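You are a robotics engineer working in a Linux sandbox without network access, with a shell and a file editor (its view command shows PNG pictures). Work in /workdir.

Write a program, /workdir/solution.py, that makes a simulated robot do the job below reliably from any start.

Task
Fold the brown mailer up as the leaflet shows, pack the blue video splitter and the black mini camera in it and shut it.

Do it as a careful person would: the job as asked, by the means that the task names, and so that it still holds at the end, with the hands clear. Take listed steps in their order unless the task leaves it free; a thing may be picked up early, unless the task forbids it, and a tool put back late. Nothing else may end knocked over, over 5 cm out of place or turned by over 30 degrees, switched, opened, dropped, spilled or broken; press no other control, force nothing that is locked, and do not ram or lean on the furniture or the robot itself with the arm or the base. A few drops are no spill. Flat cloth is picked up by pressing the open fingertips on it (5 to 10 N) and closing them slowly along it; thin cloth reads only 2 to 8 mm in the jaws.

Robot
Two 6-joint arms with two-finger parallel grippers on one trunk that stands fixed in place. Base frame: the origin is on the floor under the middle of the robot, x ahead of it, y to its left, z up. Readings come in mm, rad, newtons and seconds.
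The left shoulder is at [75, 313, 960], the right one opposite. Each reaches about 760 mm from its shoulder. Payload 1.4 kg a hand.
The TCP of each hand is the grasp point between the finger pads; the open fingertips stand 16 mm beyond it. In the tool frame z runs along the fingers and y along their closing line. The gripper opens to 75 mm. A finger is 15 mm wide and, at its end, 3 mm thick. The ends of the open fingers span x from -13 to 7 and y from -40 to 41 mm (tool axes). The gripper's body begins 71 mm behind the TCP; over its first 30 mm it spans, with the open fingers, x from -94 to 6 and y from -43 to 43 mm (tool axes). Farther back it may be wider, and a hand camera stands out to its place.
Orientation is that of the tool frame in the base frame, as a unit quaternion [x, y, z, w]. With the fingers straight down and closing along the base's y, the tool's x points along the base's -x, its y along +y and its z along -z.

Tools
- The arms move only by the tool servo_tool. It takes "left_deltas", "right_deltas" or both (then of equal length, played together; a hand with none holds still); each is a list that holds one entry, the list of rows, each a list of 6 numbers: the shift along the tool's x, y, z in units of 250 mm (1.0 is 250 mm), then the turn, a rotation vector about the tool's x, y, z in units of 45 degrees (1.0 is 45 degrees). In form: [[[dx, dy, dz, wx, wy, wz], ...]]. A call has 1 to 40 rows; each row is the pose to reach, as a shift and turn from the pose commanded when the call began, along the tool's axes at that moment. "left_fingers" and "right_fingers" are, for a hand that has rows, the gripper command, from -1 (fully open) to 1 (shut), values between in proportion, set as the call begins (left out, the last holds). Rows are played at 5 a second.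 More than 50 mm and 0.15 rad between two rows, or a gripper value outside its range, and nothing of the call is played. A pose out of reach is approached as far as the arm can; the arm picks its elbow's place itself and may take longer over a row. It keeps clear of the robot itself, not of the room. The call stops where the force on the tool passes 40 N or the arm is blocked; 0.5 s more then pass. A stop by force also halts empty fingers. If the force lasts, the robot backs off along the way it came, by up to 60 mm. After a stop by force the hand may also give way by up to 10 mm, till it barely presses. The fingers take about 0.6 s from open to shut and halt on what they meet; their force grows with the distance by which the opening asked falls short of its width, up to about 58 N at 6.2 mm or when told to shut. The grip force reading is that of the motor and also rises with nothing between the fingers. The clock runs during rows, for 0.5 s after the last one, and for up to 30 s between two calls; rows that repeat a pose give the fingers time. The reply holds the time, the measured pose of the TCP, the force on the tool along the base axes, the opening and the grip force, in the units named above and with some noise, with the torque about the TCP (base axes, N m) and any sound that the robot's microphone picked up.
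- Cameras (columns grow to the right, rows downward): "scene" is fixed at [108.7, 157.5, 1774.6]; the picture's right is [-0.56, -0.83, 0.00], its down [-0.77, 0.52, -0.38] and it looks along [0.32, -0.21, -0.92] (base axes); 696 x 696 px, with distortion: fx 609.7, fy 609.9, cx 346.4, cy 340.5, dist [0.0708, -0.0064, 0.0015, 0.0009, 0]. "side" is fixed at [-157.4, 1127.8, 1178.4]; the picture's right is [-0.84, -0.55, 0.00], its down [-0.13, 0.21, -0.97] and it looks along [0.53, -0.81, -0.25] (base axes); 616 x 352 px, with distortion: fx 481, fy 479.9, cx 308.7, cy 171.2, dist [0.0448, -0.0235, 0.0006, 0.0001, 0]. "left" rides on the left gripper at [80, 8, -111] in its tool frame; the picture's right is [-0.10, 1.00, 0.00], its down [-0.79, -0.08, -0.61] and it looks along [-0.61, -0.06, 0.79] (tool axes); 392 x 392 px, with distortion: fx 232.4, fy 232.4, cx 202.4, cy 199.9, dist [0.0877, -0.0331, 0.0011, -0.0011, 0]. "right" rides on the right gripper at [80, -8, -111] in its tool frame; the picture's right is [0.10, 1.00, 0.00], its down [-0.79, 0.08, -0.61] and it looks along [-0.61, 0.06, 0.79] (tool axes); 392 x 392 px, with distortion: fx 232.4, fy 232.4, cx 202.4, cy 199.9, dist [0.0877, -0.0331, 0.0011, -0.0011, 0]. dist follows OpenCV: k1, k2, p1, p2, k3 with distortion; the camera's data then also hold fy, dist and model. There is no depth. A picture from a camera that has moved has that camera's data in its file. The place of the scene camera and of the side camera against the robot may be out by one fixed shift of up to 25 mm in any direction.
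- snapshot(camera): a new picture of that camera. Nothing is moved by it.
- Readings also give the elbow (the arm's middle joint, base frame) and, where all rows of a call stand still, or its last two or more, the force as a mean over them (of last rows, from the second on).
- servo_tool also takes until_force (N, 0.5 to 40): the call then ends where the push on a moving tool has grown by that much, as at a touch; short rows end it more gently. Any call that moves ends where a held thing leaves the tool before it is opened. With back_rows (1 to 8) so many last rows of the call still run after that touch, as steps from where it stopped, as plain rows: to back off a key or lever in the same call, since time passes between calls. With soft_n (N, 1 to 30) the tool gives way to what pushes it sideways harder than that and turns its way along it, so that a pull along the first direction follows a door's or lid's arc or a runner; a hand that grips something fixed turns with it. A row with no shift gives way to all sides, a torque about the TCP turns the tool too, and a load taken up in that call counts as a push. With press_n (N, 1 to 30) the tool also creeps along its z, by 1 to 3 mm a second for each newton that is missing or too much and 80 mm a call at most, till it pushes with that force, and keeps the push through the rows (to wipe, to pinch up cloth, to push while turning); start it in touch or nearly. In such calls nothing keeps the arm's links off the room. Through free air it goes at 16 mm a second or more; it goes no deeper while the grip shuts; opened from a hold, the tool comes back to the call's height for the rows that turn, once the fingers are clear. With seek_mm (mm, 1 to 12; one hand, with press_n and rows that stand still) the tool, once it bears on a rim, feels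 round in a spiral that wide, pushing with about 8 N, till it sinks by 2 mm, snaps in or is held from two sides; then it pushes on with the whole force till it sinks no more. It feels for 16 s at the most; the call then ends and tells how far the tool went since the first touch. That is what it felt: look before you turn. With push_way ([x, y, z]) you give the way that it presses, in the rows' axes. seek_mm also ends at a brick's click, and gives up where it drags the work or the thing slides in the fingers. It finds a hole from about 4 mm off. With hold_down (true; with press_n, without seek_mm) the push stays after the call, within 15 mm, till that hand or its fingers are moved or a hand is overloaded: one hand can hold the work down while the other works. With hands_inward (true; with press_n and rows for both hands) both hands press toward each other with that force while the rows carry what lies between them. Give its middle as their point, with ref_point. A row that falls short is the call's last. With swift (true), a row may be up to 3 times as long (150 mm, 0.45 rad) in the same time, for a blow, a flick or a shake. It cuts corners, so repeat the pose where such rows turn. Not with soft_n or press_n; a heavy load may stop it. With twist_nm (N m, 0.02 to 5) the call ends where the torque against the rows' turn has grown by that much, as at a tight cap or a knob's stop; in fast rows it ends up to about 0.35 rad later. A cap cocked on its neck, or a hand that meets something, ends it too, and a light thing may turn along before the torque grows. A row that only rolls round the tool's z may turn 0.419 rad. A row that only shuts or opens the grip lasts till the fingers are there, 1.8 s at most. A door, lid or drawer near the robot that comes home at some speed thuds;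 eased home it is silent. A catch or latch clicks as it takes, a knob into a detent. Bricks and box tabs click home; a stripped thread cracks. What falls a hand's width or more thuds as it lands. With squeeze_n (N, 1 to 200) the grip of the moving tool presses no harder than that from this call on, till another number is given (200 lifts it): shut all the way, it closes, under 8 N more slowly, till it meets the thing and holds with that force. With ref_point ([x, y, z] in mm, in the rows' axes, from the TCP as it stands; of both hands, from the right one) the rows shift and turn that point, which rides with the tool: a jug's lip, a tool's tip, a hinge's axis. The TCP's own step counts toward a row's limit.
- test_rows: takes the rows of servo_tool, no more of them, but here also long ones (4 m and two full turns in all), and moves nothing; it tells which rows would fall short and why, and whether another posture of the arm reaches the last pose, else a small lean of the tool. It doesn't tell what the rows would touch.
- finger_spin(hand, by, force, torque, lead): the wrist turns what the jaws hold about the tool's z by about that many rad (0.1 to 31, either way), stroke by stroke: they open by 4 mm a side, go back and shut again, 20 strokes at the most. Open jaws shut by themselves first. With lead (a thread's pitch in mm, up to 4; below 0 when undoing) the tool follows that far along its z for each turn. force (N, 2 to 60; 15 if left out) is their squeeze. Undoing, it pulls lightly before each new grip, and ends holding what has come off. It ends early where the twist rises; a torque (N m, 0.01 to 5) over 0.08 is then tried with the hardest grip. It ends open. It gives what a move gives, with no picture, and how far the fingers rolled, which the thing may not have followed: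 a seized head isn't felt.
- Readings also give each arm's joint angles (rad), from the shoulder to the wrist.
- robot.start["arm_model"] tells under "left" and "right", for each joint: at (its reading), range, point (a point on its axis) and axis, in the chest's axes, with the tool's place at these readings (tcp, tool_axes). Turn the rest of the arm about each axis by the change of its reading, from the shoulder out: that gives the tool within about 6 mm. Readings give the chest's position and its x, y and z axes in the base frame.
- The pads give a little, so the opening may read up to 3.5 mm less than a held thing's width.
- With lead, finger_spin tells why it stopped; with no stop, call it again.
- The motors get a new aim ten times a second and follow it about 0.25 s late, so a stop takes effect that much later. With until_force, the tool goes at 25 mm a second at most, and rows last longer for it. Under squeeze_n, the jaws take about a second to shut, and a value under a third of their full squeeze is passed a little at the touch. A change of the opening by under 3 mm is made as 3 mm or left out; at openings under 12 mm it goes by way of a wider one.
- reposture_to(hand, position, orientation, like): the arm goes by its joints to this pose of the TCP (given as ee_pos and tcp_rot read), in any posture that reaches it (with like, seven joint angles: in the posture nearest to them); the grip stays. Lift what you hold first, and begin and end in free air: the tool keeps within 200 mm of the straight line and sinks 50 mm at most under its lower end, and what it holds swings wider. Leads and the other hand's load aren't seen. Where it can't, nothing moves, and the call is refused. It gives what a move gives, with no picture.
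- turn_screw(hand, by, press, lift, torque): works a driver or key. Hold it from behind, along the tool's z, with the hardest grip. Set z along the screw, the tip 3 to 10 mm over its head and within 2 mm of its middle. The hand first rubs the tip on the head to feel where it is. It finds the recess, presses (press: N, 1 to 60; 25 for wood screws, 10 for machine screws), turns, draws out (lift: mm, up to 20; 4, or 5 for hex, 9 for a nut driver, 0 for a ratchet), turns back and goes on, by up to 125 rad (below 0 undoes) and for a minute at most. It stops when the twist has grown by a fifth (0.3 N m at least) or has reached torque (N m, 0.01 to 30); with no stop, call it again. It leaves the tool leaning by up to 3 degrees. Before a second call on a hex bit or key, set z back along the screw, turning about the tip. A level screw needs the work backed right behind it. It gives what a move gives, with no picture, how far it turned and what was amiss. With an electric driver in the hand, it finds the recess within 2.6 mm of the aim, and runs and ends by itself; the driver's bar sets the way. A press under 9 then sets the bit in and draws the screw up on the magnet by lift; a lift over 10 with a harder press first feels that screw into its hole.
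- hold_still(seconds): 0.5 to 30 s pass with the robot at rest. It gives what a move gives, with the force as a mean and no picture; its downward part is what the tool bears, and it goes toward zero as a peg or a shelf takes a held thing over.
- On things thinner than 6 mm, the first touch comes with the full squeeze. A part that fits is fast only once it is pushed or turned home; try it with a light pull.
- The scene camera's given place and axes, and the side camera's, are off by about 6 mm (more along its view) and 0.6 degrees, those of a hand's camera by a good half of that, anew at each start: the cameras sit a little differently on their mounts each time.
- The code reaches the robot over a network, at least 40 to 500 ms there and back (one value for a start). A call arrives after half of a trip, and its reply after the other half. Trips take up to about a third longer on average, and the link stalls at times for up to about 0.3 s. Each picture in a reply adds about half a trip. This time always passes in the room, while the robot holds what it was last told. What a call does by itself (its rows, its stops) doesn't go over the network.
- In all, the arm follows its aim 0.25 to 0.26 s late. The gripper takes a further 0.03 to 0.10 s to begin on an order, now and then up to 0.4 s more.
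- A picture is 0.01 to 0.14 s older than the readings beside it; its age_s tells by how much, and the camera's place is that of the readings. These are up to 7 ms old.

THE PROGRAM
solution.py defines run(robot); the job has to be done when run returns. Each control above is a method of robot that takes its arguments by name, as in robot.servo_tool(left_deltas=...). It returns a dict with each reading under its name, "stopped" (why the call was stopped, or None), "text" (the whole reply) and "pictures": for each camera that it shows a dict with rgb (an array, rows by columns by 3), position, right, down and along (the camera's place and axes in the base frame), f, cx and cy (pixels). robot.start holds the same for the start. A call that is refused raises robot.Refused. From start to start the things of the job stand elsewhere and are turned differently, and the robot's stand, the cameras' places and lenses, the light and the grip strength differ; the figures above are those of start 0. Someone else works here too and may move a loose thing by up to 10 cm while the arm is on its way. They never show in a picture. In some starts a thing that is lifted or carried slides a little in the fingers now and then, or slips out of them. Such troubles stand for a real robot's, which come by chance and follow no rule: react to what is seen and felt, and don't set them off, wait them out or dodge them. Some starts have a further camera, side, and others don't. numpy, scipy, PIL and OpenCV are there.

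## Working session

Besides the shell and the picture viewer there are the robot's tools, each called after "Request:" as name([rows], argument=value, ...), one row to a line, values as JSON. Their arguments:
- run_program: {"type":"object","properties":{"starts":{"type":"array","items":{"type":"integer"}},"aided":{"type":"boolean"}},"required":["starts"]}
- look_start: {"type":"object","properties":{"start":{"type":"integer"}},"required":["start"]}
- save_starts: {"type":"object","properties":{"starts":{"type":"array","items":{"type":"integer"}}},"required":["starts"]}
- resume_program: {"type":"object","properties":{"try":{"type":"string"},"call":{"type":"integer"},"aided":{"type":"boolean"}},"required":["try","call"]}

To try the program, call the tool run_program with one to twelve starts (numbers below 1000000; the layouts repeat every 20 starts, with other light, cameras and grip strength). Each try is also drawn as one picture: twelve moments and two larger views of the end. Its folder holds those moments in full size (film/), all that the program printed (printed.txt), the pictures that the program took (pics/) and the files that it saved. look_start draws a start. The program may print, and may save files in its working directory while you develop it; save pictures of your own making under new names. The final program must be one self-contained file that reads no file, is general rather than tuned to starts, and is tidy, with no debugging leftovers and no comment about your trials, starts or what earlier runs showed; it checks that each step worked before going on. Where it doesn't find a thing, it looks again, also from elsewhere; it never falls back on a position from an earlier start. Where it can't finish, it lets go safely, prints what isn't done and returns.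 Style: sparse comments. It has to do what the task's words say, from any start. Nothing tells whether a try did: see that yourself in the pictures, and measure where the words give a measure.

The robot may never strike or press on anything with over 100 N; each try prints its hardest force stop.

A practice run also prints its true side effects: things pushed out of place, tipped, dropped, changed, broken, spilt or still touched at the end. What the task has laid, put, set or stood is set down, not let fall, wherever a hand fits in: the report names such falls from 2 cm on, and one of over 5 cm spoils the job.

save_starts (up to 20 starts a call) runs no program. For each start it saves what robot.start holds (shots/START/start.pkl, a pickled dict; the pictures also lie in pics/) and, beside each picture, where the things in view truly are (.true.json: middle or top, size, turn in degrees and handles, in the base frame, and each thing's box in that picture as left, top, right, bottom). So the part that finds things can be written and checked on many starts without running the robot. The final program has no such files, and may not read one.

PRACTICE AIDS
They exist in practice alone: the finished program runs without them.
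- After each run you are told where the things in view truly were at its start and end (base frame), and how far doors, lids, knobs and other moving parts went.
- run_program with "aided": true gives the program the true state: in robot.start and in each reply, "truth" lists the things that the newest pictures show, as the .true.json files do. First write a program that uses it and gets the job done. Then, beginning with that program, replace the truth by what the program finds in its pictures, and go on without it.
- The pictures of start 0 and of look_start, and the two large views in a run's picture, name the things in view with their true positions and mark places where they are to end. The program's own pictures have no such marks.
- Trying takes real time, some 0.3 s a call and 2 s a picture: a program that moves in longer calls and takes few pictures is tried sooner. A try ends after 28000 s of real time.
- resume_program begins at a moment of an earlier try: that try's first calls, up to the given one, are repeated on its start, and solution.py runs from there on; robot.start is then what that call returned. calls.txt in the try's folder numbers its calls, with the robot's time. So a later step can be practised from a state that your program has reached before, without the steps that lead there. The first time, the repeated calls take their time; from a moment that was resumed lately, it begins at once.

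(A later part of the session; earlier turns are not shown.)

```bash
cd /workdir/dev; cat p3_base.py p4_fold.py
```

```text
# ---------------------------------------------------------------- looking and moving in the mailer's frame

SIDE = {'left': -1, 'right': 1}
OTHER = {'left': 'right', 'right': 'left'}
NONE = np.zeros(3)
PARK = {h: vec(200, 470 * SIGN[h], 985) for h in HANDS}


def stance(h, yaw=0, front=0, out=0):
    """Hand orientation in the mailer's frame: its camera turned from the front outward, leaning to the front and outward."""
    s = SIDE[h]
    return ry(s * out) @ rx(front) @ rz(s * yaw - 90) @ np.diag([1., -1, -1])


def spoke(way, angle):
    return way * np.cos(np.radians(angle)) + Z * np.sin(np.radians(angle))


class Worker:
    def __init__(self, robot):
        self.body, self.belief = Body(robot), Belief()
        self.arm = self.body.arm

    def world(self, p, O, f=NONE, *own):
        origin, turn = self.belief.frame()
        return (origin + turn @ np.array(p, float), turn @ O, (np.reshape(f, (-1, 3)) @ turn.T).ravel(), *own)

    def local(self, p):
        origin, turn = self.belief.frame()
        return (p - origin) @ turn

    def tip(self, h):
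        return self.local(self.arm[h].tip)

    def aim(self, h):
        return self.local(self.arm[h].aim[0]), self.belief.frame()[1].T @ self.arm[h].aim[1]

    def go(self, ways, jaws=None, **options):
        return self.body.move({h: [self.world(*w) for w in way] for h, way in ways.items()}, jaws, **options)

    def lean(self, h, points, yaw=0, out=0, least=0):
        """The least lean to the front at which the hand reaches all these points."""
        margin = lambda front: min(ik(h, *self.world(p, stance(h, yaw, front, out))[:2])[1] for p in points)
        leans = range(least, 56, 4)
        return next((a for a in leans if margin(a) > .12), max(leans, key=margin))

    def up(self, h, z=100):
        p, O = self.aim(h)
        return [((p[0], p[1], max(z, p[2])), O)]

    def see(self, name, shift=0, turn=0, view=None):
        """Takes a picture and fits the mailer to it, allowing for this much shift and turn."""
        belief = self.belief
        view = view or View(self.body.look(name))
        q = self.arm[name].q if name in HANDS else None
        if name in HANDS:
            self.arm[name].anchor()
            belief.reset(slice(ERRORS[name].stop - 6, ERRORS[name].stop), 0, SLACK)
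        belief.stir(min(shift, 6) + .5, min(turn, 3) + .3)
        good = lambda fit: len(fit[2]) > max(40, .6 * len(fit[3]))
        fit = belief.match(view, name, q, belief.x)
        if not good(fit) or shift > 6:
            kept, spread = belief.x, belief.P.copy()
            belief.stir(8, 3)
            for guess in belief.sweep(view, name, q, max(shift, 40), max(turn, 14)):
                belief.x = guess
                fit = max(fit, belief.match(view, name, q, guess), key=lambda f: len(f[2]) - 8 * (f is not fit))
            belief.x, belief.P = kept, spread
        self.last = (view, name, q, fit)
        if good(fit):
            belief.x, belief.P = fit[:2]
            for h in HANDS:
                self.arm[h].correct(belief.x[ERRORS[h]])
        return good(fit)

    def check(self, h):
        """Looks from a hand before it touches the mailer, which must be about where it was."""
        before = self.belief.x[POSE].copy()
        if not (self.see(h, 3, 1) or self.see('scene', 110, 25)) or np.abs((self.belief.x[POSE] - before) * (1, 1, 2)).max() > 25:
            raise Upset

    def measure(self, name, panel, low, high):
        """The angle of a fold that may lie anywhere in this range."""
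        belief, view = self.belief, View(self.body.look(name))
        self.see(name, 5, 2, view)
        q = self.arm[name].q if name in HANDS else None
        angle, self.lead = belief.scan(view, name, q, belief.x, panel, np.arange(low, high + 1, 3.))
        belief.expect({panel: angle}, 3)
        if not self.see(name, view=view) and name in HANDS:
            self.see('scene', 110, 25)
            return self.measure('scene', panel, low, high)
        return belief.fold(panel)

    def survey(self):
        spot = lambda x, y: (vec(x, y, 1000), DOWN, NONE)
        self.body.move({h: [(PARK[h], DOWN, NONE)] for h in HANDS}, {h: 75 for h in HANDS}, rest=1)
        scene = View(self.body.look('scene'))
        for camera in ('scene', 'scene', 'left', 'right'):
            if camera in HANDS:
                self.body.move({h: [spot(235, 170 * SIGN[h])] for h in HANDS})
            self.belief.reset(POSE, (370, 0, -90), vec(30, 30, 5))
            if self.see(camera, 180, 60):
                break
        else:
            raise Failed('the mailer was not found')
        for h in HANDS:
            s = SIDE[h]
            self.body.move({h: [spot(250, 200 * SIGN[h])]})
            O = stance(h, 0, self.lean(h, [(85 * s, 15, 150)]), 0)
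            self.go({h: [((85 * s, 15, 150), O)]}, rest=1)
            view = View(self.body.look(h))
            self.belief.gauge(view, h, self.arm[h].q, self.arm[h].width)
            if not self.see(h, view=view):
                self.see('scene', 110, 25)
            if h == 'left':
                self.go({h: [((-150, 30, 150), stance(h, 0, 10, 5))]})
        self.edge = scene.table_end(*self.belief.camera(scene, 'scene', None, self.belief.x)) or self.belief.x[1] - 300
        return True

    def rise(self, *hands, z=110):
        low = [h for h in hands if self.aim(h)[0][2] < z - 30]
        if low:
            self.go({h: self.up(h, z) for h in low})

    def back_off(self, *hands):
        """Takes the load off these hands, frees what they pinch and draws them back."""
        for h in hands:
            self.arm[h].halt()
        loose = {h: max(self.arm[h].width + 8, 30) for h in hands if self.arm[h].width > 1 and not self.holds(h)}
        self.go({h: [self.aim(h)] for h in hands}, loose, rest=3)
        self.go({h: [(self.aim(h)[0] - 30 * self.aim(h)[1][:, 2], self.aim(h)[1])] for h in hands}, step=20)
        self.go({h: [(self.up(h, 120)[0][0] + 20 * Z, self.aim(h)[1])] for h in hands}, step=25, rest=1)

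    def insist(self, what, step, *hands, tries=4):
        """Repeats a step until it reports success."""
        upset = False
        for _ in range(tries):
            try:
                if upset:
                    self.back_off(*hands)
                upset = False
                if step():
                    return
            except Upset:
                upset = True
        raise Failed(what)

    def holds(self, h):
        return 15 < self.arm[h].width < 56 and self.arm[h].grip > 15

    def pinch(self, h, least=1):
        self.go({}, {h: 0}, rest=3)
        if not least < self.arm[h].width < least + 8:
            self.go({}, {h: 40}, rest=2)
            raise Upset

    def pressing(self, u, v, O, force):
        return [((u, v, 100), O), ((u, v, 22), O), ((u, v, 6), O, NONE, 8), ((u, v, 3), O, -force * Z, 8)]


# ---------------------------------------------------------------- folding

class Folder(Worker):
    def pry(self, h, hinge, way, length, O, force, lift, upto):
        """Lands an open finger beside a flat panel, leans its pad on the edge and raises it by friction."""
        outer = 16 * O[:, 1] * np.sign(O[:, 1] @ way)
        pad = lambda p, f=NONE, *own: (p - outer, O, np.r_[f, np.cross(outer, f)], *own)
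        hinge = hinge * (1, 1, 0)
        spot = hinge + way * (length + 6)
        self.go({h: [pad(spot + 35 * Z), pad(spot + 10 * Z, NONE, 15)]}, {h: 32}, rest=1)
        self.check(h)
        self.go({h: [pad(spot + 2 * Z, NONE, 5), pad(spot, -2 * Z, 5)]})
        hinge[2] = (self.tip(h) + outer)[2]
        for k in range(3):
            self.go({h: [pad(hinge + way * (length - 2), -(3 + k) * way - (2 - .5 * k) * Z, 3)]})
            reach = (self.tip(h) + outer - hinge) @ way
            if reach < length:
                break
        row = lambda a, share=1: pad(hinge + spoke(way, a) * (reach - 1), -force * spoke(way, a) + spoke(way, a + 90) * lift * share)
        start = np.degrees(15 / length)
        self.go({h: [pad(hinge + way * (reach - 1), -force * way - 2 * Z)] * 2 + [row(start * k, k) for k in (.25, .5, .75, 1)]})
        if np.linalg.norm(self.tip(h) + outer - hinge) > reach - 14:
            self.go({h: [row(a) for a in np.linspace(start, upto, 7)[1:]]}, step=10, rest=1)
        end = self.tip(h) + outer
        self.go({h: [pad(end - 4 * Z + 6 * way), pad(end + 20 * way), pad(end + 22 * way + 16 * Z)]}, step=12)

    def lift(self, h, hinge, way, length, O, force, lift, angles, width):
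        """Leans a pad on the edge of a panel that stands a little off the table, and raises it further."""
        outer = width / 2 * O[:, 1] * np.sign(O[:, 1] @ way)
        depth = min(length * spoke(way, angles[0])[2] - 3, 16)
        pad = lambda a, gap, f=NONE: (hinge + length * spoke(way, a) - depth * (Z + way * abs(O[2, 1])) + gap * way - outer,
                                      O, np.r_[f, np.cross(outer, f)])
        row = lambda a, share: pad(a, -1, -force * spoke(way, a) + spoke(way, a + 90) * lift * share)
        self.go({h: [(pad(angles[0], 14)[0] + 40 * Z, O), pad(angles[0], 14)]}, {h: width}, step=25)
        self.go({h: [pad(angles[0], 0), row(angles[0], 0)] + [row(a, 1) for a in np.linspace(*angles, 9)[1:]]}, step=10, rest=2)
        p = self.tip(h)
        self.go({h: [(p + 8 * way - 6 * Z, O), (p + 34 * way - 6 * Z, O), (p + 36 * way + 20 * Z, O)]}, step=15)

    def arc(self, hinge, way, length, angles, O, push, overlap=13):
        """Carries a raised panel round its crease: by its edge while it rises, by its face from there on."""
        def row(a):
            p = length * spoke(way, a) - overlap * Z + 4 * way if a < 90 else (length - overlap) * spoke(way, a) + 4 * spoke(way, a - 90)
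            along = max(a + 90, 150)
            return np.maximum(hinge + p, (-999, -999, 6)), O(a), push * spoke(way, along) / np.sin(np.radians(along - a))
        return [row(a) for a in angles]

    def back_ear(self, h):
        s, o, name = SIDE[h], OTHER[h], h + ' back ear'
        hinge, way = vec(105 * s, 82, CARD / 2), s * U
        front = self.lean(h, [(172 * s, 82, 90), (65 * s, 82, 90)], out=10, least=4)
        O = lambda a: stance(h, 0, front, np.interp(a, (90, 150), (15, 5)))
        hold = stance(o, 15, self.lean(o, [(-62 * s, 40, 100)], 15, 14), 14)
        pressing = self.pressing(-62 * s, 40, hold, 18)
        holding = np.linalg.norm(self.aim(o)[0] - pressing[-1][0]) < 12
        self.go({h: self.up(h) + [((150 * s, 82, 90), O(0))], o: pressing[-1:] if holding else self.up(o) * 3 + pressing}, {h: 0, o: 0})
        if self.belief.fold(name) < 14:
            self.pry(h, hinge, way, 54, O(0), 4.5, 1.8, 60)
            self.belief.expect({name: 24}, 10)
        a = self.measure(h, name, 0, 100)
        if a >= 14:
            rows = self.arc(hinge, way, 54, np.linspace(a, 170, 10), O, 2)
            start = rows[0][0] + 16 * way
            self.go({h: [(start + 30 * Z, O(a)), (start, O(a))] + rows + [((65 * s, 82, 7), O(170), -4 * Z)]}, {h: 0}, step=20, rest=4)
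            self.go({h: self.arc(hinge, way, 54, (150, 125, 100, 80), O, 0) + [((128 * s, 82, 85), O(0))]}, step=25)
            self.belief.expect({name: 92}, 6)
            return self.measure(h, name, 0, 120) > 76

    def ear_pose(self, h, wall, front):
        """The hand on a back ear, with the back wall at this angle."""
        O = stance(h, 0, front)
        return vec(105 * SIDE[h], 59, 1.5) + 52 * spoke(V, 46 + wall) + 10 * O[:, 2], O

    def ear_lean(self, h, wall, less=60):
        return self.lean(h, [self.ear_pose(h, wall, 0)[0] + Z * z for z in (0, 70)], least=int(max(wall - less, -12)))

    def find_back(self):
        """A back wall that was let go has sunk."""
        if self.belief.fold('back') > 48:
            self.belief.expect({'back': 38}, 10)
            self.measure('left', 'back', 0, 70)

    def take_ear(self, h):
        lean = self.ear_lean(h, self.belief.fold('back'))
        off = lambda d: (self.ear_pose(h, self.belief.fold('back'), lean)[0] - d * stance(h, 0, lean)[:, 2], stance(h, 0, lean))

        def take():
            self.rise(h)
            self.go({h: self.up(h, 110) + [off(80), off(42)]}, {h: 45}, rest=1)
            self.check(h)
            self.go({h: [off(0)]}, step=20)
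            self.pinch(h)
            return True
        self.insist('the back wall was not raised', take, h)
        return lean

    def leave_ear(self, h):
        p, O = self.aim(h)
        if self.arm[h].aim[2][2] < -4:
            self.go({h: [(p, O)]})
        self.go({h: [(p, O)]}, {h: 35}, rest=2)
        self.go({h: [(p - 40 * O[:, 2] + 10 * Z, O), (p - 50 * O[:, 2] + 35 * Z, rx(6) @ O)]})

    def raise_back(self, lean, goal, most):
        """Both hands turn the back wall upright by its ears, stroke by stroke, and carry the mailer to the goal."""
        wall, start = self.belief.fold('back'), self.belief.x[POSE].copy()
        pose = lambda h, more=0: self.ear_pose(h, wall + more, lean[h] + more)
        while wall < 89:
            gain, ways = min(92 - wall, 58 - max(lean.values())), {h: [] for h in HANDS}
            for k in np.linspace(.125, 1, 8):
                self.belief.x[POSE] = start + (goal - start) * np.clip((k - .25) / .75, 0, 1)
                for h in HANDS:
                    ways[h].append(self.world(*pose(h, gain * min(1, k * 1.15)), -2.5 * Z))
            wall, start, lean = wall + gain, goal, {h: a + gain for h, a in lean.items()}
            self.belief.expect({'back': wall}, 4)
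            self.body.move(ways, step=25, rest=2)
            for h in HANDS:
                if wall < 89 or lean[h] > most + 4:
                    self.go({h: [pose(h)]}, {h: 24}, rest=1)
                    lean[h] = self.ear_lean(h, wall, 60 if wall < 89 else wall - most)
                    self.go({h: [pose(h)]})
                    self.pinch(h)
        return lean

    def rock(self, way, edge, beyond, force, angle):
        """Both hands tilt the mailer over an edge of its base, so that the table bends the panel beyond that edge."""
        held, pivot = {h: self.aim(h) for h in HANDS}, edge * way

        def row(h, a, share):
            R, f = ex(np.cross(Z, way) * np.radians(a)), -force * share * Z
            p = pivot + R @ (held[h][0] - pivot)
            return p - (1.2 * way + abs(way[0]) * V) * a, R @ held[h][1], np.r_[f, np.cross((beyond * way - (p - pivot) * np.abs(way)), f)]
        angles = np.linspace(0, angle, 8)
        self.go({h: [row(h, a, min(a / 12, 1)) for a in angles] for h in HANDS}, rest=6)
        self.go({h: [row(h, a, .5) for a in angles[-2::-1]] for h in HANDS})

    def station(self):
        """Where both hands reach all round the mailer."""
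        return vec(400, max(np.interp(self.edge, (-372, -222), (-15, 100)), self.edge + 322), -90)

    def square_up(self):
        self.find_back()
        lean = self.raise_back({h: self.take_ear(h) for h in HANDS}, self.station(), 25)
        self.rock(-V, 59, 38, 3.5, 40)
        self.leave_ear('right')
        self.go({'left': [self.ear_pose('left', 92 - less, lean['left'] - less) for less in (12, 24, 34)]})
        self.belief.expect({'back': 58, 'front': 15}, 4)
        self.see('right', 12, 4) or self.see('scene', 60, 15)
        hold = stance('right', 90, 0, 25)
        self.go({'right': self.up('right', 120) + [((85, 10, 120), hold)] + self.pressing(52, 33, hold, 24)}, {'right': 31})
        self.leave_ear('left')
        self.belief.expect({'back': 43}, 6)
        return self.measure('left', 'back', 0, 70) > 25

    def front_wall(self):
        h, hinge = 'left', vec(-62, -59, CARD / 2)
        low = stance(h, 90, 14, 5)
        aside = [((-120, -50, 110), stance(h, 60, 6, 15))] if self.aim(h)[0][1] > -40 else []
        self.go({h: self.up(h, 110) + aside + [((-62, -115, 80), low)]}, {h: 40}, rest=1)
        a = self.measure(h, 'front', 0, 90)
        if a < 24:
            self.lift(h, hinge, -V, 68, low, 4.5, 4, (a, 72), 40)
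            self.belief.expect({'front': 30}, 10)
            a = self.measure(h, 'front', 0, 60)
        if a > 18:
            O = lambda a: stance(h, 90, np.interp(a, (25, 60, 90, 150), (10, 14, 14, 5)), np.interp(a, (20, 90), (10, 25)))
            rows = self.arc(hinge, -V, 68, np.linspace(a, 170, 12), O, 4.5)
            start = rows[0][0] - 14 * V
            self.go({h: [(start + 30 * Z, O(a)), (start, O(a))] + rows + [((-62, -4, 7), O(170), -8 * Z)]}, {h: 0}, step=20, rest=25)
            self.go({h: self.arc(hinge, -V, 68, (150, 125, 100, 80), O, 0) + [((-72, -85, 105), O(80))]}, step=25)
            self.belief.expect({'front': 92}, 6)
            return self.measure(h, 'front', 0, 120) > 76

    def pinch_front(self, h):
        O = stance(h, 90, 0, 25)
        grip = lambda z: (vec(72 * SIDE[h], -59, 1.5) + 40 * spoke(-V, self.belief.fold('front')) + z * Z, O)
        self.go({h: self.up(h, 110) + [grip(68), grip(42)]}, {h: 50}, rest=1)
        self.check(h)
        self.go({h: [grip(0)]}, step=25)
        self.pinch(h)
        self.go({h: [(*grip(0), -10 * Z)]})
        return True

    def leave_front(self, h):
        p, O = self.aim(h)
        self.go({h: [(p, O)]})
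        self.go({}, {h: 45}, rest=1)
        self.go({h: [(p + 70 * Z, O)]})

    def front_ear(self, h):
        s, name, O = SIDE[h], h + ' front ear', stance(h, 10, 8, 10)
        at = lambda out, back, z=44: ((s * (105 + out), -59 + back, z), O)
        self.rise(h)
        self.go({h: self.up(h, 115) + [at(38, -42, 115), at(38, -42, 80)]}, {h: 0})
        self.check(h)
        path = [at(38, -42), at(38, -15), at(30, 10), at(15, 27), at(0, 32), at(-20, 28), at(-34, 18)]
        self.go({h: path + [(*at(-39, 8), -3 * V)]}, step=20, rest=5)
        self.go({h: path[:3:-1] + [at(16, 32), at(22, 28, 110)]}, step=25)
        self.belief.expect({name: 92}, 6)
        return self.measure(h, name, 0, 120) > 76

    def front_ears(self):
        for h in HANDS:
            self.insist('the front wall was not held', lambda: self.pinch_front(h), h)
            if h == 'right':
                self.leave_front('left')
            self.insist('a front ear is not folded', lambda: self.front_ear(OTHER[h]), OTHER[h])
        return True

    def hold_back_wall(self):
        self.find_back()
        lean = {'left': self.take_ear('left')}
        if self.arm['right'].width < 10:
            self.leave_front('right')
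        lean['right'] = self.take_ear('right')
        self.raise_back(lean, self.station() + (10, 0, 0), 44)
        for h in HANDS:
            self.rock(SIDE[h] * U, 108.5, 30, 2, 38)
            self.belief.expect({h + ' outer': 14}, 4)
        self.go({'right': [(*self.aim('right'), -14 * Z)]})
        self.leave_ear('left')
        return True

    def side_wall(self, h):
        s = SIDE[h]
        way, foot = s * U, vec(108.5 * s, -12, CARD / 2)
        flat = stance(h, 0, 8, 12)
        self.go({h: self.up(h, 120) + [((200 * s, -22, 110), stance(h, 0, 25, 12)), ((215 * s, -22, 100), flat)]}, {h: 60}, rest=1)
        a = self.measure(h, h + ' outer', 0, 60)
        if a < 20:
            self.lift(h, foot, way, 141, flat, 2.2, 1.2, (a, 68), 60)
            self.belief.expect({h + ' outer': 30}, 6)
            self.belief.expect({h + ' top': 2, h + ' inner': 2}, 4)
            a = self.measure(h, h + ' outer', 0, 60)
        if a < 15:
            return False
        O = lambda a: stance(h, 0, np.interp(a, (20, 50), (30, 47)), np.interp(a, (50, 92), (12, 6)))
        rows = self.arc(foot + 44 * V, way, 141, np.linspace(a, 92, 8), O, 1.2, 17)
        start = rows[0][0] + 14 * way
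        self.go({h: [(start + 50 * Z - 20 * V, O(a)), (start + 25 * Z, O(a)), (start, O(a))] + rows}, {h: 0}, step=22)
        inner = lambda u, z, width, f=NONE: (vec((u + width / 2) * s, 34, z), stance(h, 0, 47), f)
        self.go({h: [inner(92, 110, 0, -2 * way), inner(84, 97, 0, -2 * way - Z)]}, step=12)
        self.go({h: [inner(81, 94, 60, -way - 1.5 * Z)]}, {h: 60}, step=12, rest=1)
        self.go({h: [inner(82, 75, 60, -way - 5 * Z), inner(74, 55, 60, -4.5 * Z), inner(70, 38, 60, -3 * Z)]}, step=12)
        self.go({h: [inner(80, 33, 42, -Z)]}, {h: 42}, step=12, rest=1)
        self.lock(h)
        self.go({h: [self.side_pose(h)]}, step=20)
        self.belief.expect({h + name: 90 for name in (' outer', ' top', ' inner', ' front ear', ' back ear')}, 2)
        return True

    def lock(self, h):
        """Pinches the doubled wall lightly and pushes it down with the gripper's body until both tabs click."""
        at = lambda z, force=0: (vec(105 * SIDE[h], 34, z), stance(h, 0, 50), np.r_[-force * Z, 45 * force * U])
        home = self.body.clicks + 2
        for _ in range(5):
            with suppress(Upset):
                self.go({h: [at(32)]}, {h: 0}, step=8, rest=3)
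                self.go({}, {h: 0}, rest=1, squeeze_n=6)
                for rows in ([at(26, 12), at(21, 19)], [at(19, 26)]):
                    if self.body.clicks < home:
                        self.go({h: rows}, step=3, rest=3)
            self.go({h: [(self.tip(h) + 4 * Z, at(0)[1])]})
            self.go({h: [at(33)]}, {h: 30}, squeeze_n=200, rest=1)
            if self.body.clicks >= home:
                return
        raise Failed(f'lock the {h} wall')

    def side_pose(self, h, up=0):
        return vec(105 * SIDE[h], -8 - .3 * up, 50 + up), stance(h, 0, 42)

    def side_walls(self):
        self.insist('the left wall is not locked', lambda: self.side_wall('left'), 'left', tries=3)
        self.pinch('left', 5)
        self.go({'left': [(*self.side_pose('left'), -10 * Z)]})
        self.leave_ear('right')
        self.insist('the right wall is not locked', lambda: self.side_wall('right'), 'right', tries=3)
        self.go({'left': [self.side_pose('left')]})
        self.go({}, {'left': 30}, rest=1)
        self.go({h: [self.side_pose(h, 65)] for h in HANDS})
        self.belief.expect({'back': 90, 'front': 90}, 1)
        self.folded = True
        self.park(*HANDS)
        return True
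```

```bash
cd /workdir/dev; cat p5_pack.py p6_lid.py p7_job.py
```

```text
# ---------------------------------------------------------------- packing

Thing = namedtuple('Thing', 'name hand size berth pitch spots')
SPLITTER = Thing('the video splitter', 'right', (83, 44, 20), 26, 35, ((228, 170), (245, 180), (260, 195), (250, 220)))
CAMERA = Thing('the mini camera', 'left', (40, 40, 16), -61, 20, ((-222, 125), (-228, 150), (-245, 130), (-245, 175)))
CUBE = np.array(np.meshgrid(*[(-.5, .5)] * 3)).reshape(3, -1).T


def blobs(view, seeds):
    """Each seed grown to where its colour is halfway to that of its surroundings: hull, colour, and its contrast."""
    square = lambda n: np.ones((n, n), np.uint8)
    seeds = cv2.morphologyEx(cv2.morphologyEx(seeds.astype(np.uint8), cv2.MORPH_CLOSE, square(3)), cv2.MORPH_OPEN, square(3))
    count, label, stats, _ = cv2.connectedComponentsWithStats(seeds)
    for k in range(1, count):
        if 60 < stats[k, 4] < 20000:
            seed = (label == k).astype(np.uint8)
            near = cv2.dilate(seed, square(9))
            colour, around = np.median(view.rgb[seed > 0], 0), np.median(view.rgb[cv2.dilate(near, square(7)) > near], 0)
            share = (view.rgb - around) @ (colour - around) / (np.sum((colour - around) ** 2) + 1)
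            shadow = view.warm > np.log((np.r_[colour[0], around[0]] + 8) / (np.r_[colour[2], around[2]] + 8)).max() + .12
            grown = cv2.morphologyEx(((share > .5) & ~shadow).astype(np.uint8) * near, cv2.MORPH_OPEN, square(3)) | seed
            contour = max(cv2.findContours(grown, cv2.RETR_EXTERNAL, cv2.CHAIN_APPROX_NONE)[0], key=cv2.contourArea)
            hull = cv2.convexHull(contour).astype(np.float32)
            if cv2.contourArea(contour) > .6 * cv2.contourArea(hull):
                yield hull + .6 * np.sign(hull - hull.mean(0)), colour, around.mean() / (colour.mean() + 1)


def find(view, eye, axes, thing, floor):
    """Fit, place and turn of each blob that could be the thing."""
    size, z = np.array(thing.size), floor + thing.size[2] / 2
    top = view.rgb.max(2)
    if thing is SPLITTER:
        seeds = [view.warm < level for level in (-.55, -.3, -.05)]
    else:
        seeds = [(top < level * np.percentile(top, 85)) & (view.warm < .5) for level in (.25, .4, .56)]
    outline = lambda x: cv2.convexHull(view.project(CUBE * size @ rz(x[2]).T + (x[0], x[1], z), eye, axes).astype(np.float32))
    for hull, colour, contrast in (blob for seed in seeds for blob in blobs(view, seed)):
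        area, moments = cv2.contourArea(hull), cv2.moments(hull)
        x, y, _ = view.ground(vec(moments['m10'], moments['m01']) / moments['m00'], z, eye, axes)
        if not (265 < x < 780 and abs(y) < 520 and .45 < area / cv2.contourArea(outline((x, y, 0))) < 1.7):
            continue
        blue = colour[2] > 1.3 * colour[0] + 4
        if blue != (thing is SPLITTER) or not blue and contrast < 1.6:
            continue

        def misfit(pose):
            shape = outline(pose)
            both = min(cv2.intersectConvexConvex(shape, hull)[0], area, cv2.contourArea(shape))
            return 1 - both / (area + cv2.contourArea(shape) - both)
        guess = min((vec(x, y, a) for a in range(0, 180, 10)), key=misfit)
        fit = minimize(misfit, guess, method='Nelder-Mead',
                       options={'initial_simplex': guess + np.eye(4, 3) * 4, 'xatol': .2, 'fatol': .002})
        yield 1 - fit.fun, fit.x


def grasp(azimuth, pitch=0, roll=0):
    """Hand orientation with its camera toward this azimuth, leaning that way by pitch and sideways by roll."""
    return rz(azimuth + 180) @ rx(roll) @ ry(-pitch) @ DOWN


HAND = vec((7, 40, -25, 3), (7, -40, -25, 3), (-42, 44, -45, 3), (-42, -44, -45, 3), (0, 44, -95, 8), (0, -44, -95, 8),
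           (-88, 44, -95, 8), (-88, -44, -95, 8), (50, 0, -135, 12), (97, 0, -135, 22))
OPEN_BOX = vec(((-110, -61, 0), (110, 61, 72)), ((-158, 52, 70), (158, 68, 185)), ((-95, 52, 185), (95, 68, 247)))


def distance(points, boxes):
    return np.linalg.norm(np.maximum(0, np.maximum(boxes[:, :1] - points, points - boxes[:, 1:])), axis=2).min(0)


class Packer(Folder):
    folded = False

    def room(self, h, tip, R):
        """Least distance of the arm from the furniture and the mailer, or its shortfall in reach, in mm."""
        q, margin = ik(h, tip, R)
        (_, _, elbow, knuckle, wrist, _), axes = fk(h, q)[2:]
        points = np.r_[tip + HAND[:, :3] @ R.T, [wrist, wrist + 62 * SIGN[h] * axes[4]], np.linspace(knuckle, elbow, 6)]
        solid = vec(((-300, -900, 0), (163, 900, 855)), ((330, -2000, 0), (900, self.edge - 18, 955)), ((0, -900, 0), (900, 900, 725)))
        gap = distance(points, solid)
        if self.folded:
            gap = np.minimum(gap, distance(self.local(points), OPEN_BOX))
        q = q - self.arm[h].offset
        joints = min(200 * np.r_[q - LOW, HIGH - q].min(), 100 * (q[2] - .55) + 200 * min(margin, 0))
        return min((gap - np.r_[HAND[:, 3], 35, 38, [42] * 6]).min(), joints)

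    def route(self, h, tip, R, jaws=None):
        """Takes a hand to this pose, straight or by way of a point beside the mailer."""
        start, s = self.arm[h].aim[:2], SIDE[h]

        def least(way):
            return min(self.room(h, *between(a, b, k)) for a, b in zip([start] + way, way) for k in np.linspace(.125, 1, 8))
        ways = [[(tip, R)]] + [[self.world((u * s, v, z), stance(h, yaw, 10))[:2], (tip, R)]
                               for z in (125, 270) for u, v in ((235, -10), (245, 60), (200, -30)) for yaw in (40, 0, 80)]
        enough = min(self.room(h, tip, R) - 3, 12)
        way = next((way for way in ways if least(way) > enough), None) or max(ways, key=least)
        self.body.move({h: [(*pose, NONE) for pose in way]}, jaws and {h: jaws}, rest=1)
        self.arm[h].anchor()

    def park(self, *hands):
        for h in hands:
            if np.linalg.norm(self.arm[h].tip - PARK[h]) > 30:
                if self.aim(h)[0][2] < 95:
                    self.go({h: [(self.aim(h)[0] - 45 * self.aim(h)[1][:, 2] + 20 * Z, self.aim(h)[1])]})
                self.route(h, PARK[h], DOWN, 75)

    def spot(self, name, thing, boxed=False):
        """Where a new picture shows the thing, on the table or in the mailer; None if it does not."""
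        view = View(self.body.look(name))
        q = self.arm[name].q if name in HANDS else None
        found = find(view, *self.belief.camera(view, name, q, self.belief.x), thing, TABLE + CARD * boxed)
        inside = lambda place: (np.abs(self.local(vec(*place[:2], TABLE))[:2]) < (95, 55)).all()
        found = [(fit, place) for fit, place in found if (fit > .6 and inside(place) if boxed else fit > .78)]
        return max(found, key=lambda f: f[0])[1] if found else None

    def locate(self, thing):
        h = thing.hand
        self.park(*HANDS)
        place = self.spot('scene', thing)
        for u, v, z, front in ((220, 60, 270, 20), (215, -50, 220, 5), (230, -130, 200, 0), (120, -60, 270, 10)):
            if place is None:
                self.route(h, *self.world((u * SIDE[h], v, z), stance(h, 0, front))[:2], 75)
                place = self.spot(h, thing)
        if place is None:
            raise Failed('find ' + thing.name)
        return place

    def grip_pose(self, place, R, jaws):
        z = 1.5 + jaws / 2 * abs(R[2, 1]) + 7 * abs(R[2, 0])
        return vec(place[0], place[1], TABLE + z) + (7 * R[:, 2] + 3 * R[:, 0]) * (1, 1, 0)

    def choose_grip(self, thing, place, least=5):
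        """The squarest, most upright grasp that has room: that room, azimuth, pitch, roll and jaw width."""
        h, best = thing.hand, (np.inf,)
        for skew, pitch, roll in product((0, 14, -14, 28, -28), range(least, 46, 5), (0, 6, -6, 12, -12, 18, -18)):
            cost, jaws = pitch + 2.5 * abs(roll) + 1.5 * abs(skew), 64 if roll and abs(skew) < 20 else 75
            if cost < best[0] and (thing is SPLITTER or not roll):
                for azimuth in place[2] + skew + np.arange(0, 360, 180 if thing is SPLITTER else 90):
                    R = grasp(azimuth, pitch, roll)
                    room = min(self.room(h, self.grip_pose(place, R, jaws) - back * R[:, 2], R) for back in (0, 65))
                    best = min(best, (cost + 4 * max(16 - room, 0), room, azimuth, pitch, roll, jaws))
        return best[1:]

    def pick(self, thing, place, least=5):
        """Takes the thing from the table, and notes where it sits in the hand."""
        h, period = thing.hand, 180 if thing is SPLITTER else 90
        for _ in range(4):
            room, azimuth, pitch, roll, jaws = self.choose_grip(thing, place, least)
            if room < -12:
                raise Failed('reach ' + thing.name)
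            R = grasp(azimuth, pitch, roll)
            self.route(h, self.grip_pose(place, R, jaws) - 65 * R[:, 2], R, jaws)
            seen = self.spot(h, thing)
            if seen is None:
                return False
            turn, place, off = (seen[2] - place[2] + period / 2) % period - period / 2, seen, np.linalg.norm((seen - place)[:2])
            if off < 25 and abs(turn) < 12:
                break
        R = grasp(azimuth + turn, pitch, roll)
        tip = self.grip_pose(place, R, jaws)
        self.body.move({h: [(tip - 35 * R[:, 2], R, NONE, 15), (tip - 6 * R[:, 2], R, NONE, 10), (tip, R, -Z, 4)]}, rest=2)
        self.go({}, {h: 0}, rest=3)
        self.pitch, self.held = pitch, self.arm[h].R.T @ (vec(place[0], place[1], TABLE) - self.arm[h].tip) * (1, 0, 1)
        gripped = self.holds(h) and abs(self.arm[h].width - thing.size[1]) < 7
        if not gripped:
            self.go({}, {h: 75}, rest=2)
        self.body.move({h: [(tip + 8 * Z - 12 * R[:, 2], R, NONE, 10), (tip - 65 * R[:, 2], R, NONE)]}, step=25)
        return self.holds(h)

    def put(self, h, foot, O, clear):
        """Sets the held thing down with its foot at this place of the mailer's frame; False if it was lost on the way."""
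        tip = foot - O @ self.held + 22 * abs(O[2, 1]) * Z
        above = lambda z: (tip + z * (Z - 1.3 * abs(O[2, 1]) * V), O)
        self.route(h, *self.world(*above(clear))[:2])
        if self.holds(h) and foot[2]:
            self.check(h)
            self.go({h: [above(clear - 8)]})
        if self.holds(h):
            self.go({h: [above(16), (*above(2), NONE, 6), (tip, O, -3 * Z)]}, step=16, rest=2)
        placed = self.holds(h)
        if placed:
            self.go({h: [above(3)]}, {h: self.arm[h].width + 11}, rest=3)
        self.go({h: [(*above(max(30, self.aim(h)[0][2] - tip[2])), NONE, 12), above(clear + 11)]}, step=25, rest=1)
        return placed

    def set_aside(self, h, spot, turn):
        turn = self.belief.frame()[1].T @ rz(turn)
        return self.put(h, self.local(vec(*spot[:2], TABLE)), turn @ stance(h, 25) @ ry(-self.pitch), 45)

    def clear_way(self, thing):
        """Moves a thing to where the blank neither sweeps over it nor, once folded, hides it."""
        h, goal, long = thing.hand, self.station(), thing is SPLITTER
        low = np.abs(PLACE[:, 1]) < 128
        swept = np.concatenate([PLACE[low | (k == 0), :2] @ rz(a)[:2, :2].T + (x, y)
                                for k, (x, y, a) in enumerate(np.linspace(self.belief.x[POSE], goal + (10, 0, 0), 6))])
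        free = lambda p: min(np.linalg.norm(swept - (p + rz(p[2]) @ (d * long, 0, 0))[:2], axis=1).min() for d in (-36, 0, 36))
        spots = [vec(goal[0] + v, goal[1] - u, 25 * SIDE[h]) for u, v in thing.spots]
        spot = next((p for p in spots if free(p) > 48), max(spots, key=free))
        if not self.holds(h):
            place = self.locate(thing)
            if free(spot) < 32 or free(place) > min(36, free(spot) - 10) and (long or np.linalg.norm((place - spot)[:2]) < 70):
                return True
            if not self.pick(thing, place, self.choose_grip(thing, spot)[2]):
                return False
        self.set_aside(h, spot, goal[2])
        return False

    def pack(self, thing):
        h = thing.hand
        if not self.holds(h):
            self.park(*HANDS)
            if self.spot('scene', thing, True) is not None:
                return True
            if not self.pick(thing, self.locate(thing)):
                return False
        if self.pitch > thing.pitch:
            self.set_aside(h, self.world((215 * SIDE[h], 0, 0), DOWN)[0], self.belief.x[2])
            return False
        self.put(h, vec(thing.berth, 18, CARD), rx(22) @ stance(h, 90, 0, self.pitch), 104)
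        done = self.spot(h, thing, True) is not None
        self.park(h)
        return done


# ---------------------------------------------------------------- shutting

HINGE = vec(0, 59, 69.5)
LID, SPAN = 114.3, 68


class Closer(Packer):
    def on_wing(self, h, lid, wing, point):
        """A point given from a wing's crease (out, behind, along), and the wing's turn."""
        s = SIDE[h]
        turn = rx(lid) @ rz(-s * wing)
        return HINGE + 97 * s * U + turn @ (vec(*point) * (s, 1, 1)), turn

    def wing_pose(self, h, wing, back=0):
        p, turn = self.on_wing(h, self.belief.fold('lid'), wing, (36, 0, 72))
        O = turn @ stance(h, 90, 0, 43)
        return p - back * O[:, 2], O

    def crease_wings(self):
        rest = {h: self.belief.fold(h + ' wing') for h in HANDS}
        for h in HANDS:
            self.route(h, *self.world(*self.wing_pose(h, rest[h], 60))[:2], 50)
            self.check(h)
            self.go({h: [self.wing_pose(h, rest[h], 40), self.wing_pose(h, rest[h])]}, step=20)
            self.pinch(h)
        self.go({h: [self.wing_pose(h, w) for w in np.linspace(rest[h], 55, 4)] for h in HANDS})
        for h in HANDS:
            self.go({h: [self.wing_pose(h, w) for w in (70, 85, 103)]}, rest=2)
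            self.go({h: [self.wing_pose(h, w) for w in (80, 55)]})
        self.go({}, {h: 18 for h in HANDS}, rest=1)
        self.go({h: [self.wing_pose(h, 52, 60)] for h in HANDS})
        self.belief.expect({h + ' wing': 50 for h in HANDS}, 6)
        return min(self.measure(h, h + ' wing', 0, 80) for h in HANDS) > 38

    def flap_pose(self, lid, flap, back=0, push=0):
        O = rx(lid + flap) @ stance('left', 90, 0, 40)
        p = HINGE + rx(lid) @ (LID * Z) + rx(lid + flap) @ (-52, 0, 33)
        return p - back * O[:, 2], O, push * rx(lid) @ V

    def crease_flap(self):
        h, o = 'left', 'right'
        self.route(o, *self.world(*self.side_pose(o, 55))[:2], 45)
        self.check(o)
        self.go({o: [self.side_pose(o, 35), self.side_pose(o)]}, step=20)
        self.pinch(o, 5)
        self.go({o: [(*self.side_pose(o), -8 * Z)]})
        lid, flap = self.belief.fold('lid'), self.belief.fold('flap')
        self.route(h, *self.world(*self.flap_pose(lid, flap, 65))[:2], 50)
        self.go({h: [self.flap_pose(lid, flap, 45), self.flap_pose(lid, flap)]}, step=20)
        self.pinch(h)
        rolls = (0, 20, 0, 2), (-4, 40, 0, 3), (-12, 60, 0, 4), (-20, 80, 0, 4), (-28, 100, 0, 4), (-33, 113, 0, 4)
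        self.go({h: [self.flap_pose(*roll) for roll in rolls if roll[1] > flap]}, rest=2)
        self.go({h: [self.flap_pose(*angles) for angles in ((-20, 85), (-8, 62), (0, 54))], o: [self.side_pose(o)]})
        self.go({}, {h: 22, o: 35}, rest=1)
        self.go({h: [self.flap_pose(0, 54, 60)], o: [self.side_pose(o, 55)]})
        self.belief.expect({'flap': 52, 'lid': 0}, 5)
        return self.measure(o, 'flap', 0, 80) > 40

    def astride_wing(self, h, lid, wing, height, behind=0, push=NONE):
        """A hand with one fingertip on the wing's outer face and the other behind the lid."""
        s, O = SIDE[h], stance(h, -42, 10, 17) @ ry(.5 * max(lid, 0))
        across = SPAN * O[:, 1] * np.sign(O[1, 1])
        depth = across[1] - behind - np.interp(lid, (0, 25), (6, 2))
        outer = vec(s * (98.5 + depth / np.tan(np.radians(wing))), -depth, height)
        return HINGE + rx(lid) @ (outer + across / 2 - 7 * O[:, 0]), rx(lid) @ O, rx(lid) @ (vec(*push) * (-s, -1, -1))

    def tuck_wings(self):
        lid = self.belief.fold('lid')
        for h in HANDS:
            p, O, _ = self.astride_wing(h, lid, 36, 86, 9)
            self.go({h: [(p + (25 * SIDE[h], -40, 70), stance(h, 20, 15, 25)), (p + 50 * Z, O)]}, {h: SPAN})
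        self.go({h: [self.astride_wing(h, lid, 36, 86, 9)] for h in HANDS}, step=15)
        for rows in (((50, 86, 9), (70, 83, 9, (1.4, 0, .5))), ((85, 80, 8, (2.4, 0, 1)), (100, 77, 7, (3.4, 0, 1.5)))):
            self.go({h: [self.astride_wing(h, lid, *row) for row in rows] for h in HANDS}, step=8, rest=1)
        for rows in (((lid, 73), (6, 70), (14, 68)), ((22, 68), (30, 69)), ((40, 72), (50, 75))):
            self.go({h: [self.astride_wing(h, a, 100, height, 0, (3.2, 1.2, 2)) for a, height in rows] for h in HANDS}, step=8, rest=1)
        away = {h: self.astride_wing(h, 50, 95, 75) for h in HANDS}
        self.go({h: [(p + (14 * SIDE[h], 6, 14), O), (p + (55 * SIDE[h], 10, 75), O)] for h, (p, O, _) in away.items()}, step=20)
        self.belief.expect({h + ' wing': 80 for h in HANDS}, 5)
        self.belief.expect({'lid': 22}, 5)
        self.see('scene', 40, 10)
        return min(self.measure(h, h + ' wing', 35, 100) for h in HANDS) > 70

    def cage(self, lid, height, lean, forward=0, down=0):
        """The left hand with one fingertip behind the lid and the other ahead of it, over the flap."""
        return HINGE + rx(lid) @ (0, 1.5, height) - rx(lean) @ (0, 26, 0), stance('left', 90, lean, 14), vec(0, -forward, -down)

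    def tuck_flap(self):
        h, lid = 'left', self.belief.fold('lid')
        p, O, _ = self.cage(lid - 3, 104, 12)
        p = p + 52 * Z
        self.go({'right': [((230, -40, 150), stance('right', 30, 10, 10))], h: [(p + (-90, -10, 5), stance(h, 60, 10, 15)), (p, O)]}, {h: 52}, rest=1)
        for rows in (((lid - 3, 104, 12, 0, 1), (lid + 3, 96, 12, 0, 2)), ((30, 86, 14, 0, 3), (38, 76, 14, 0, 4)), ((46, 68, 14, 0, 4),), ((56, 63, 14, 0, 4),),
                     ((66, 62, 12, 0, 4),), ((76, 66, 8, 0, 5),), ((88, 70, -3, 0, 8),)):
            self.go({h: [self.cage(*row) for row in rows]}, step=7, rest=1)
        p, O, _ = self.cage(88, 70, -3)
        self.go({h: [(p + (0, -4, 12), O), (p + (0, -4, 70), O)]}, step=20)
        self.belief.expect({'lid': 89, 'flap': 90, 'left wing': 89, 'right wing': 89}, 3)

    def shut(self):
        self.tuck_flap()
        self.measure('left', 'lid', 20, 95)
        self.park(*HANDS)
        if self.measure('scene', 'lid', 20, 95) < 82:
            raise Failed('shut the lid')
        return True

    def press_lid(self):
        h, O = 'left', stance('left', 90, 10, 10)
        at = lambda lid, force=0, over=3: (HINGE + rx(lid) @ (0, over, 95), O, -force * Z)
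        self.go({h: [at(90, 0, 60), at(90, 0, 20), at(90, 4), at(91, 12)]}, {h: 0}, step=12, rest=4)
        self.go({h: [at(90, 0, 15), at(90, 0, 90)]}, step=20)
        self.body.wait(3)


class Job(Closer):
    def steps(self):
        """What is achieved, how, the hands that draw back after an upset, and the number of tries."""
        return [('find the mailer', self.survey, HANDS, 2),
                ('move ' + CAMERA.name + ' clear', lambda: self.clear_way(CAMERA), ['left'], 7),
                ('move ' + SPLITTER.name + ' clear', lambda: self.clear_way(SPLITTER), ['right'], 7),
                ('fold the right back ear', lambda: self.back_ear('right'), HANDS, 5),
                ('fold the left back ear', lambda: self.back_ear('left'), HANDS, 5),
                ('raise the back wall', self.square_up, HANDS, 3),
                ('raise the front wall', self.front_wall, ['left'], 5),
                ('fold the front ears', self.front_ears, HANDS, 1),
                ('hold the back wall upright', self.hold_back_wall, HANDS, 3),
                ('lock the side walls', self.side_walls, HANDS, 1),
                ('pack ' + SPLITTER.name, lambda: self.pack(SPLITTER), ['right'], 7),
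                ('pack ' + CAMERA.name, lambda: self.pack(CAMERA), ['left'], 7),
                ('fold the wings', self.crease_wings, HANDS, 3),
                ('fold the flap', self.crease_flap, HANDS, 3),
                ('tuck the wings in', self.tuck_wings, HANDS, 3),
                ('shut the lid', self.shut, ['left'], 3)]

    def let_go(self):
        self.back_off(*HANDS)
        for h in HANDS:
            if self.holds(h):
                self.set_aside(h, self.world((230 * SIDE[h], 125 * (not self.folded), 0), DOWN)[0], self.belief.x[2])
        self.park(*HANDS)

    def work(self):
        steps = self.steps()
        try:
            while steps:
                what, step, hands, tries = steps[0]
                self.insist(what, step, *hands, tries=tries)
                steps.pop(0)
            print('The mailer is packed and shut.')
        except (Failed, self.body.robot.Refused) as error:
            print(f'Stopped at: {error}. Not done:', ', '.join(step[0] for step in steps))
            with suppress(Upset, self.body.robot.Refused):
                self.let_go()


def run(robot):
    Job(robot).work()
```

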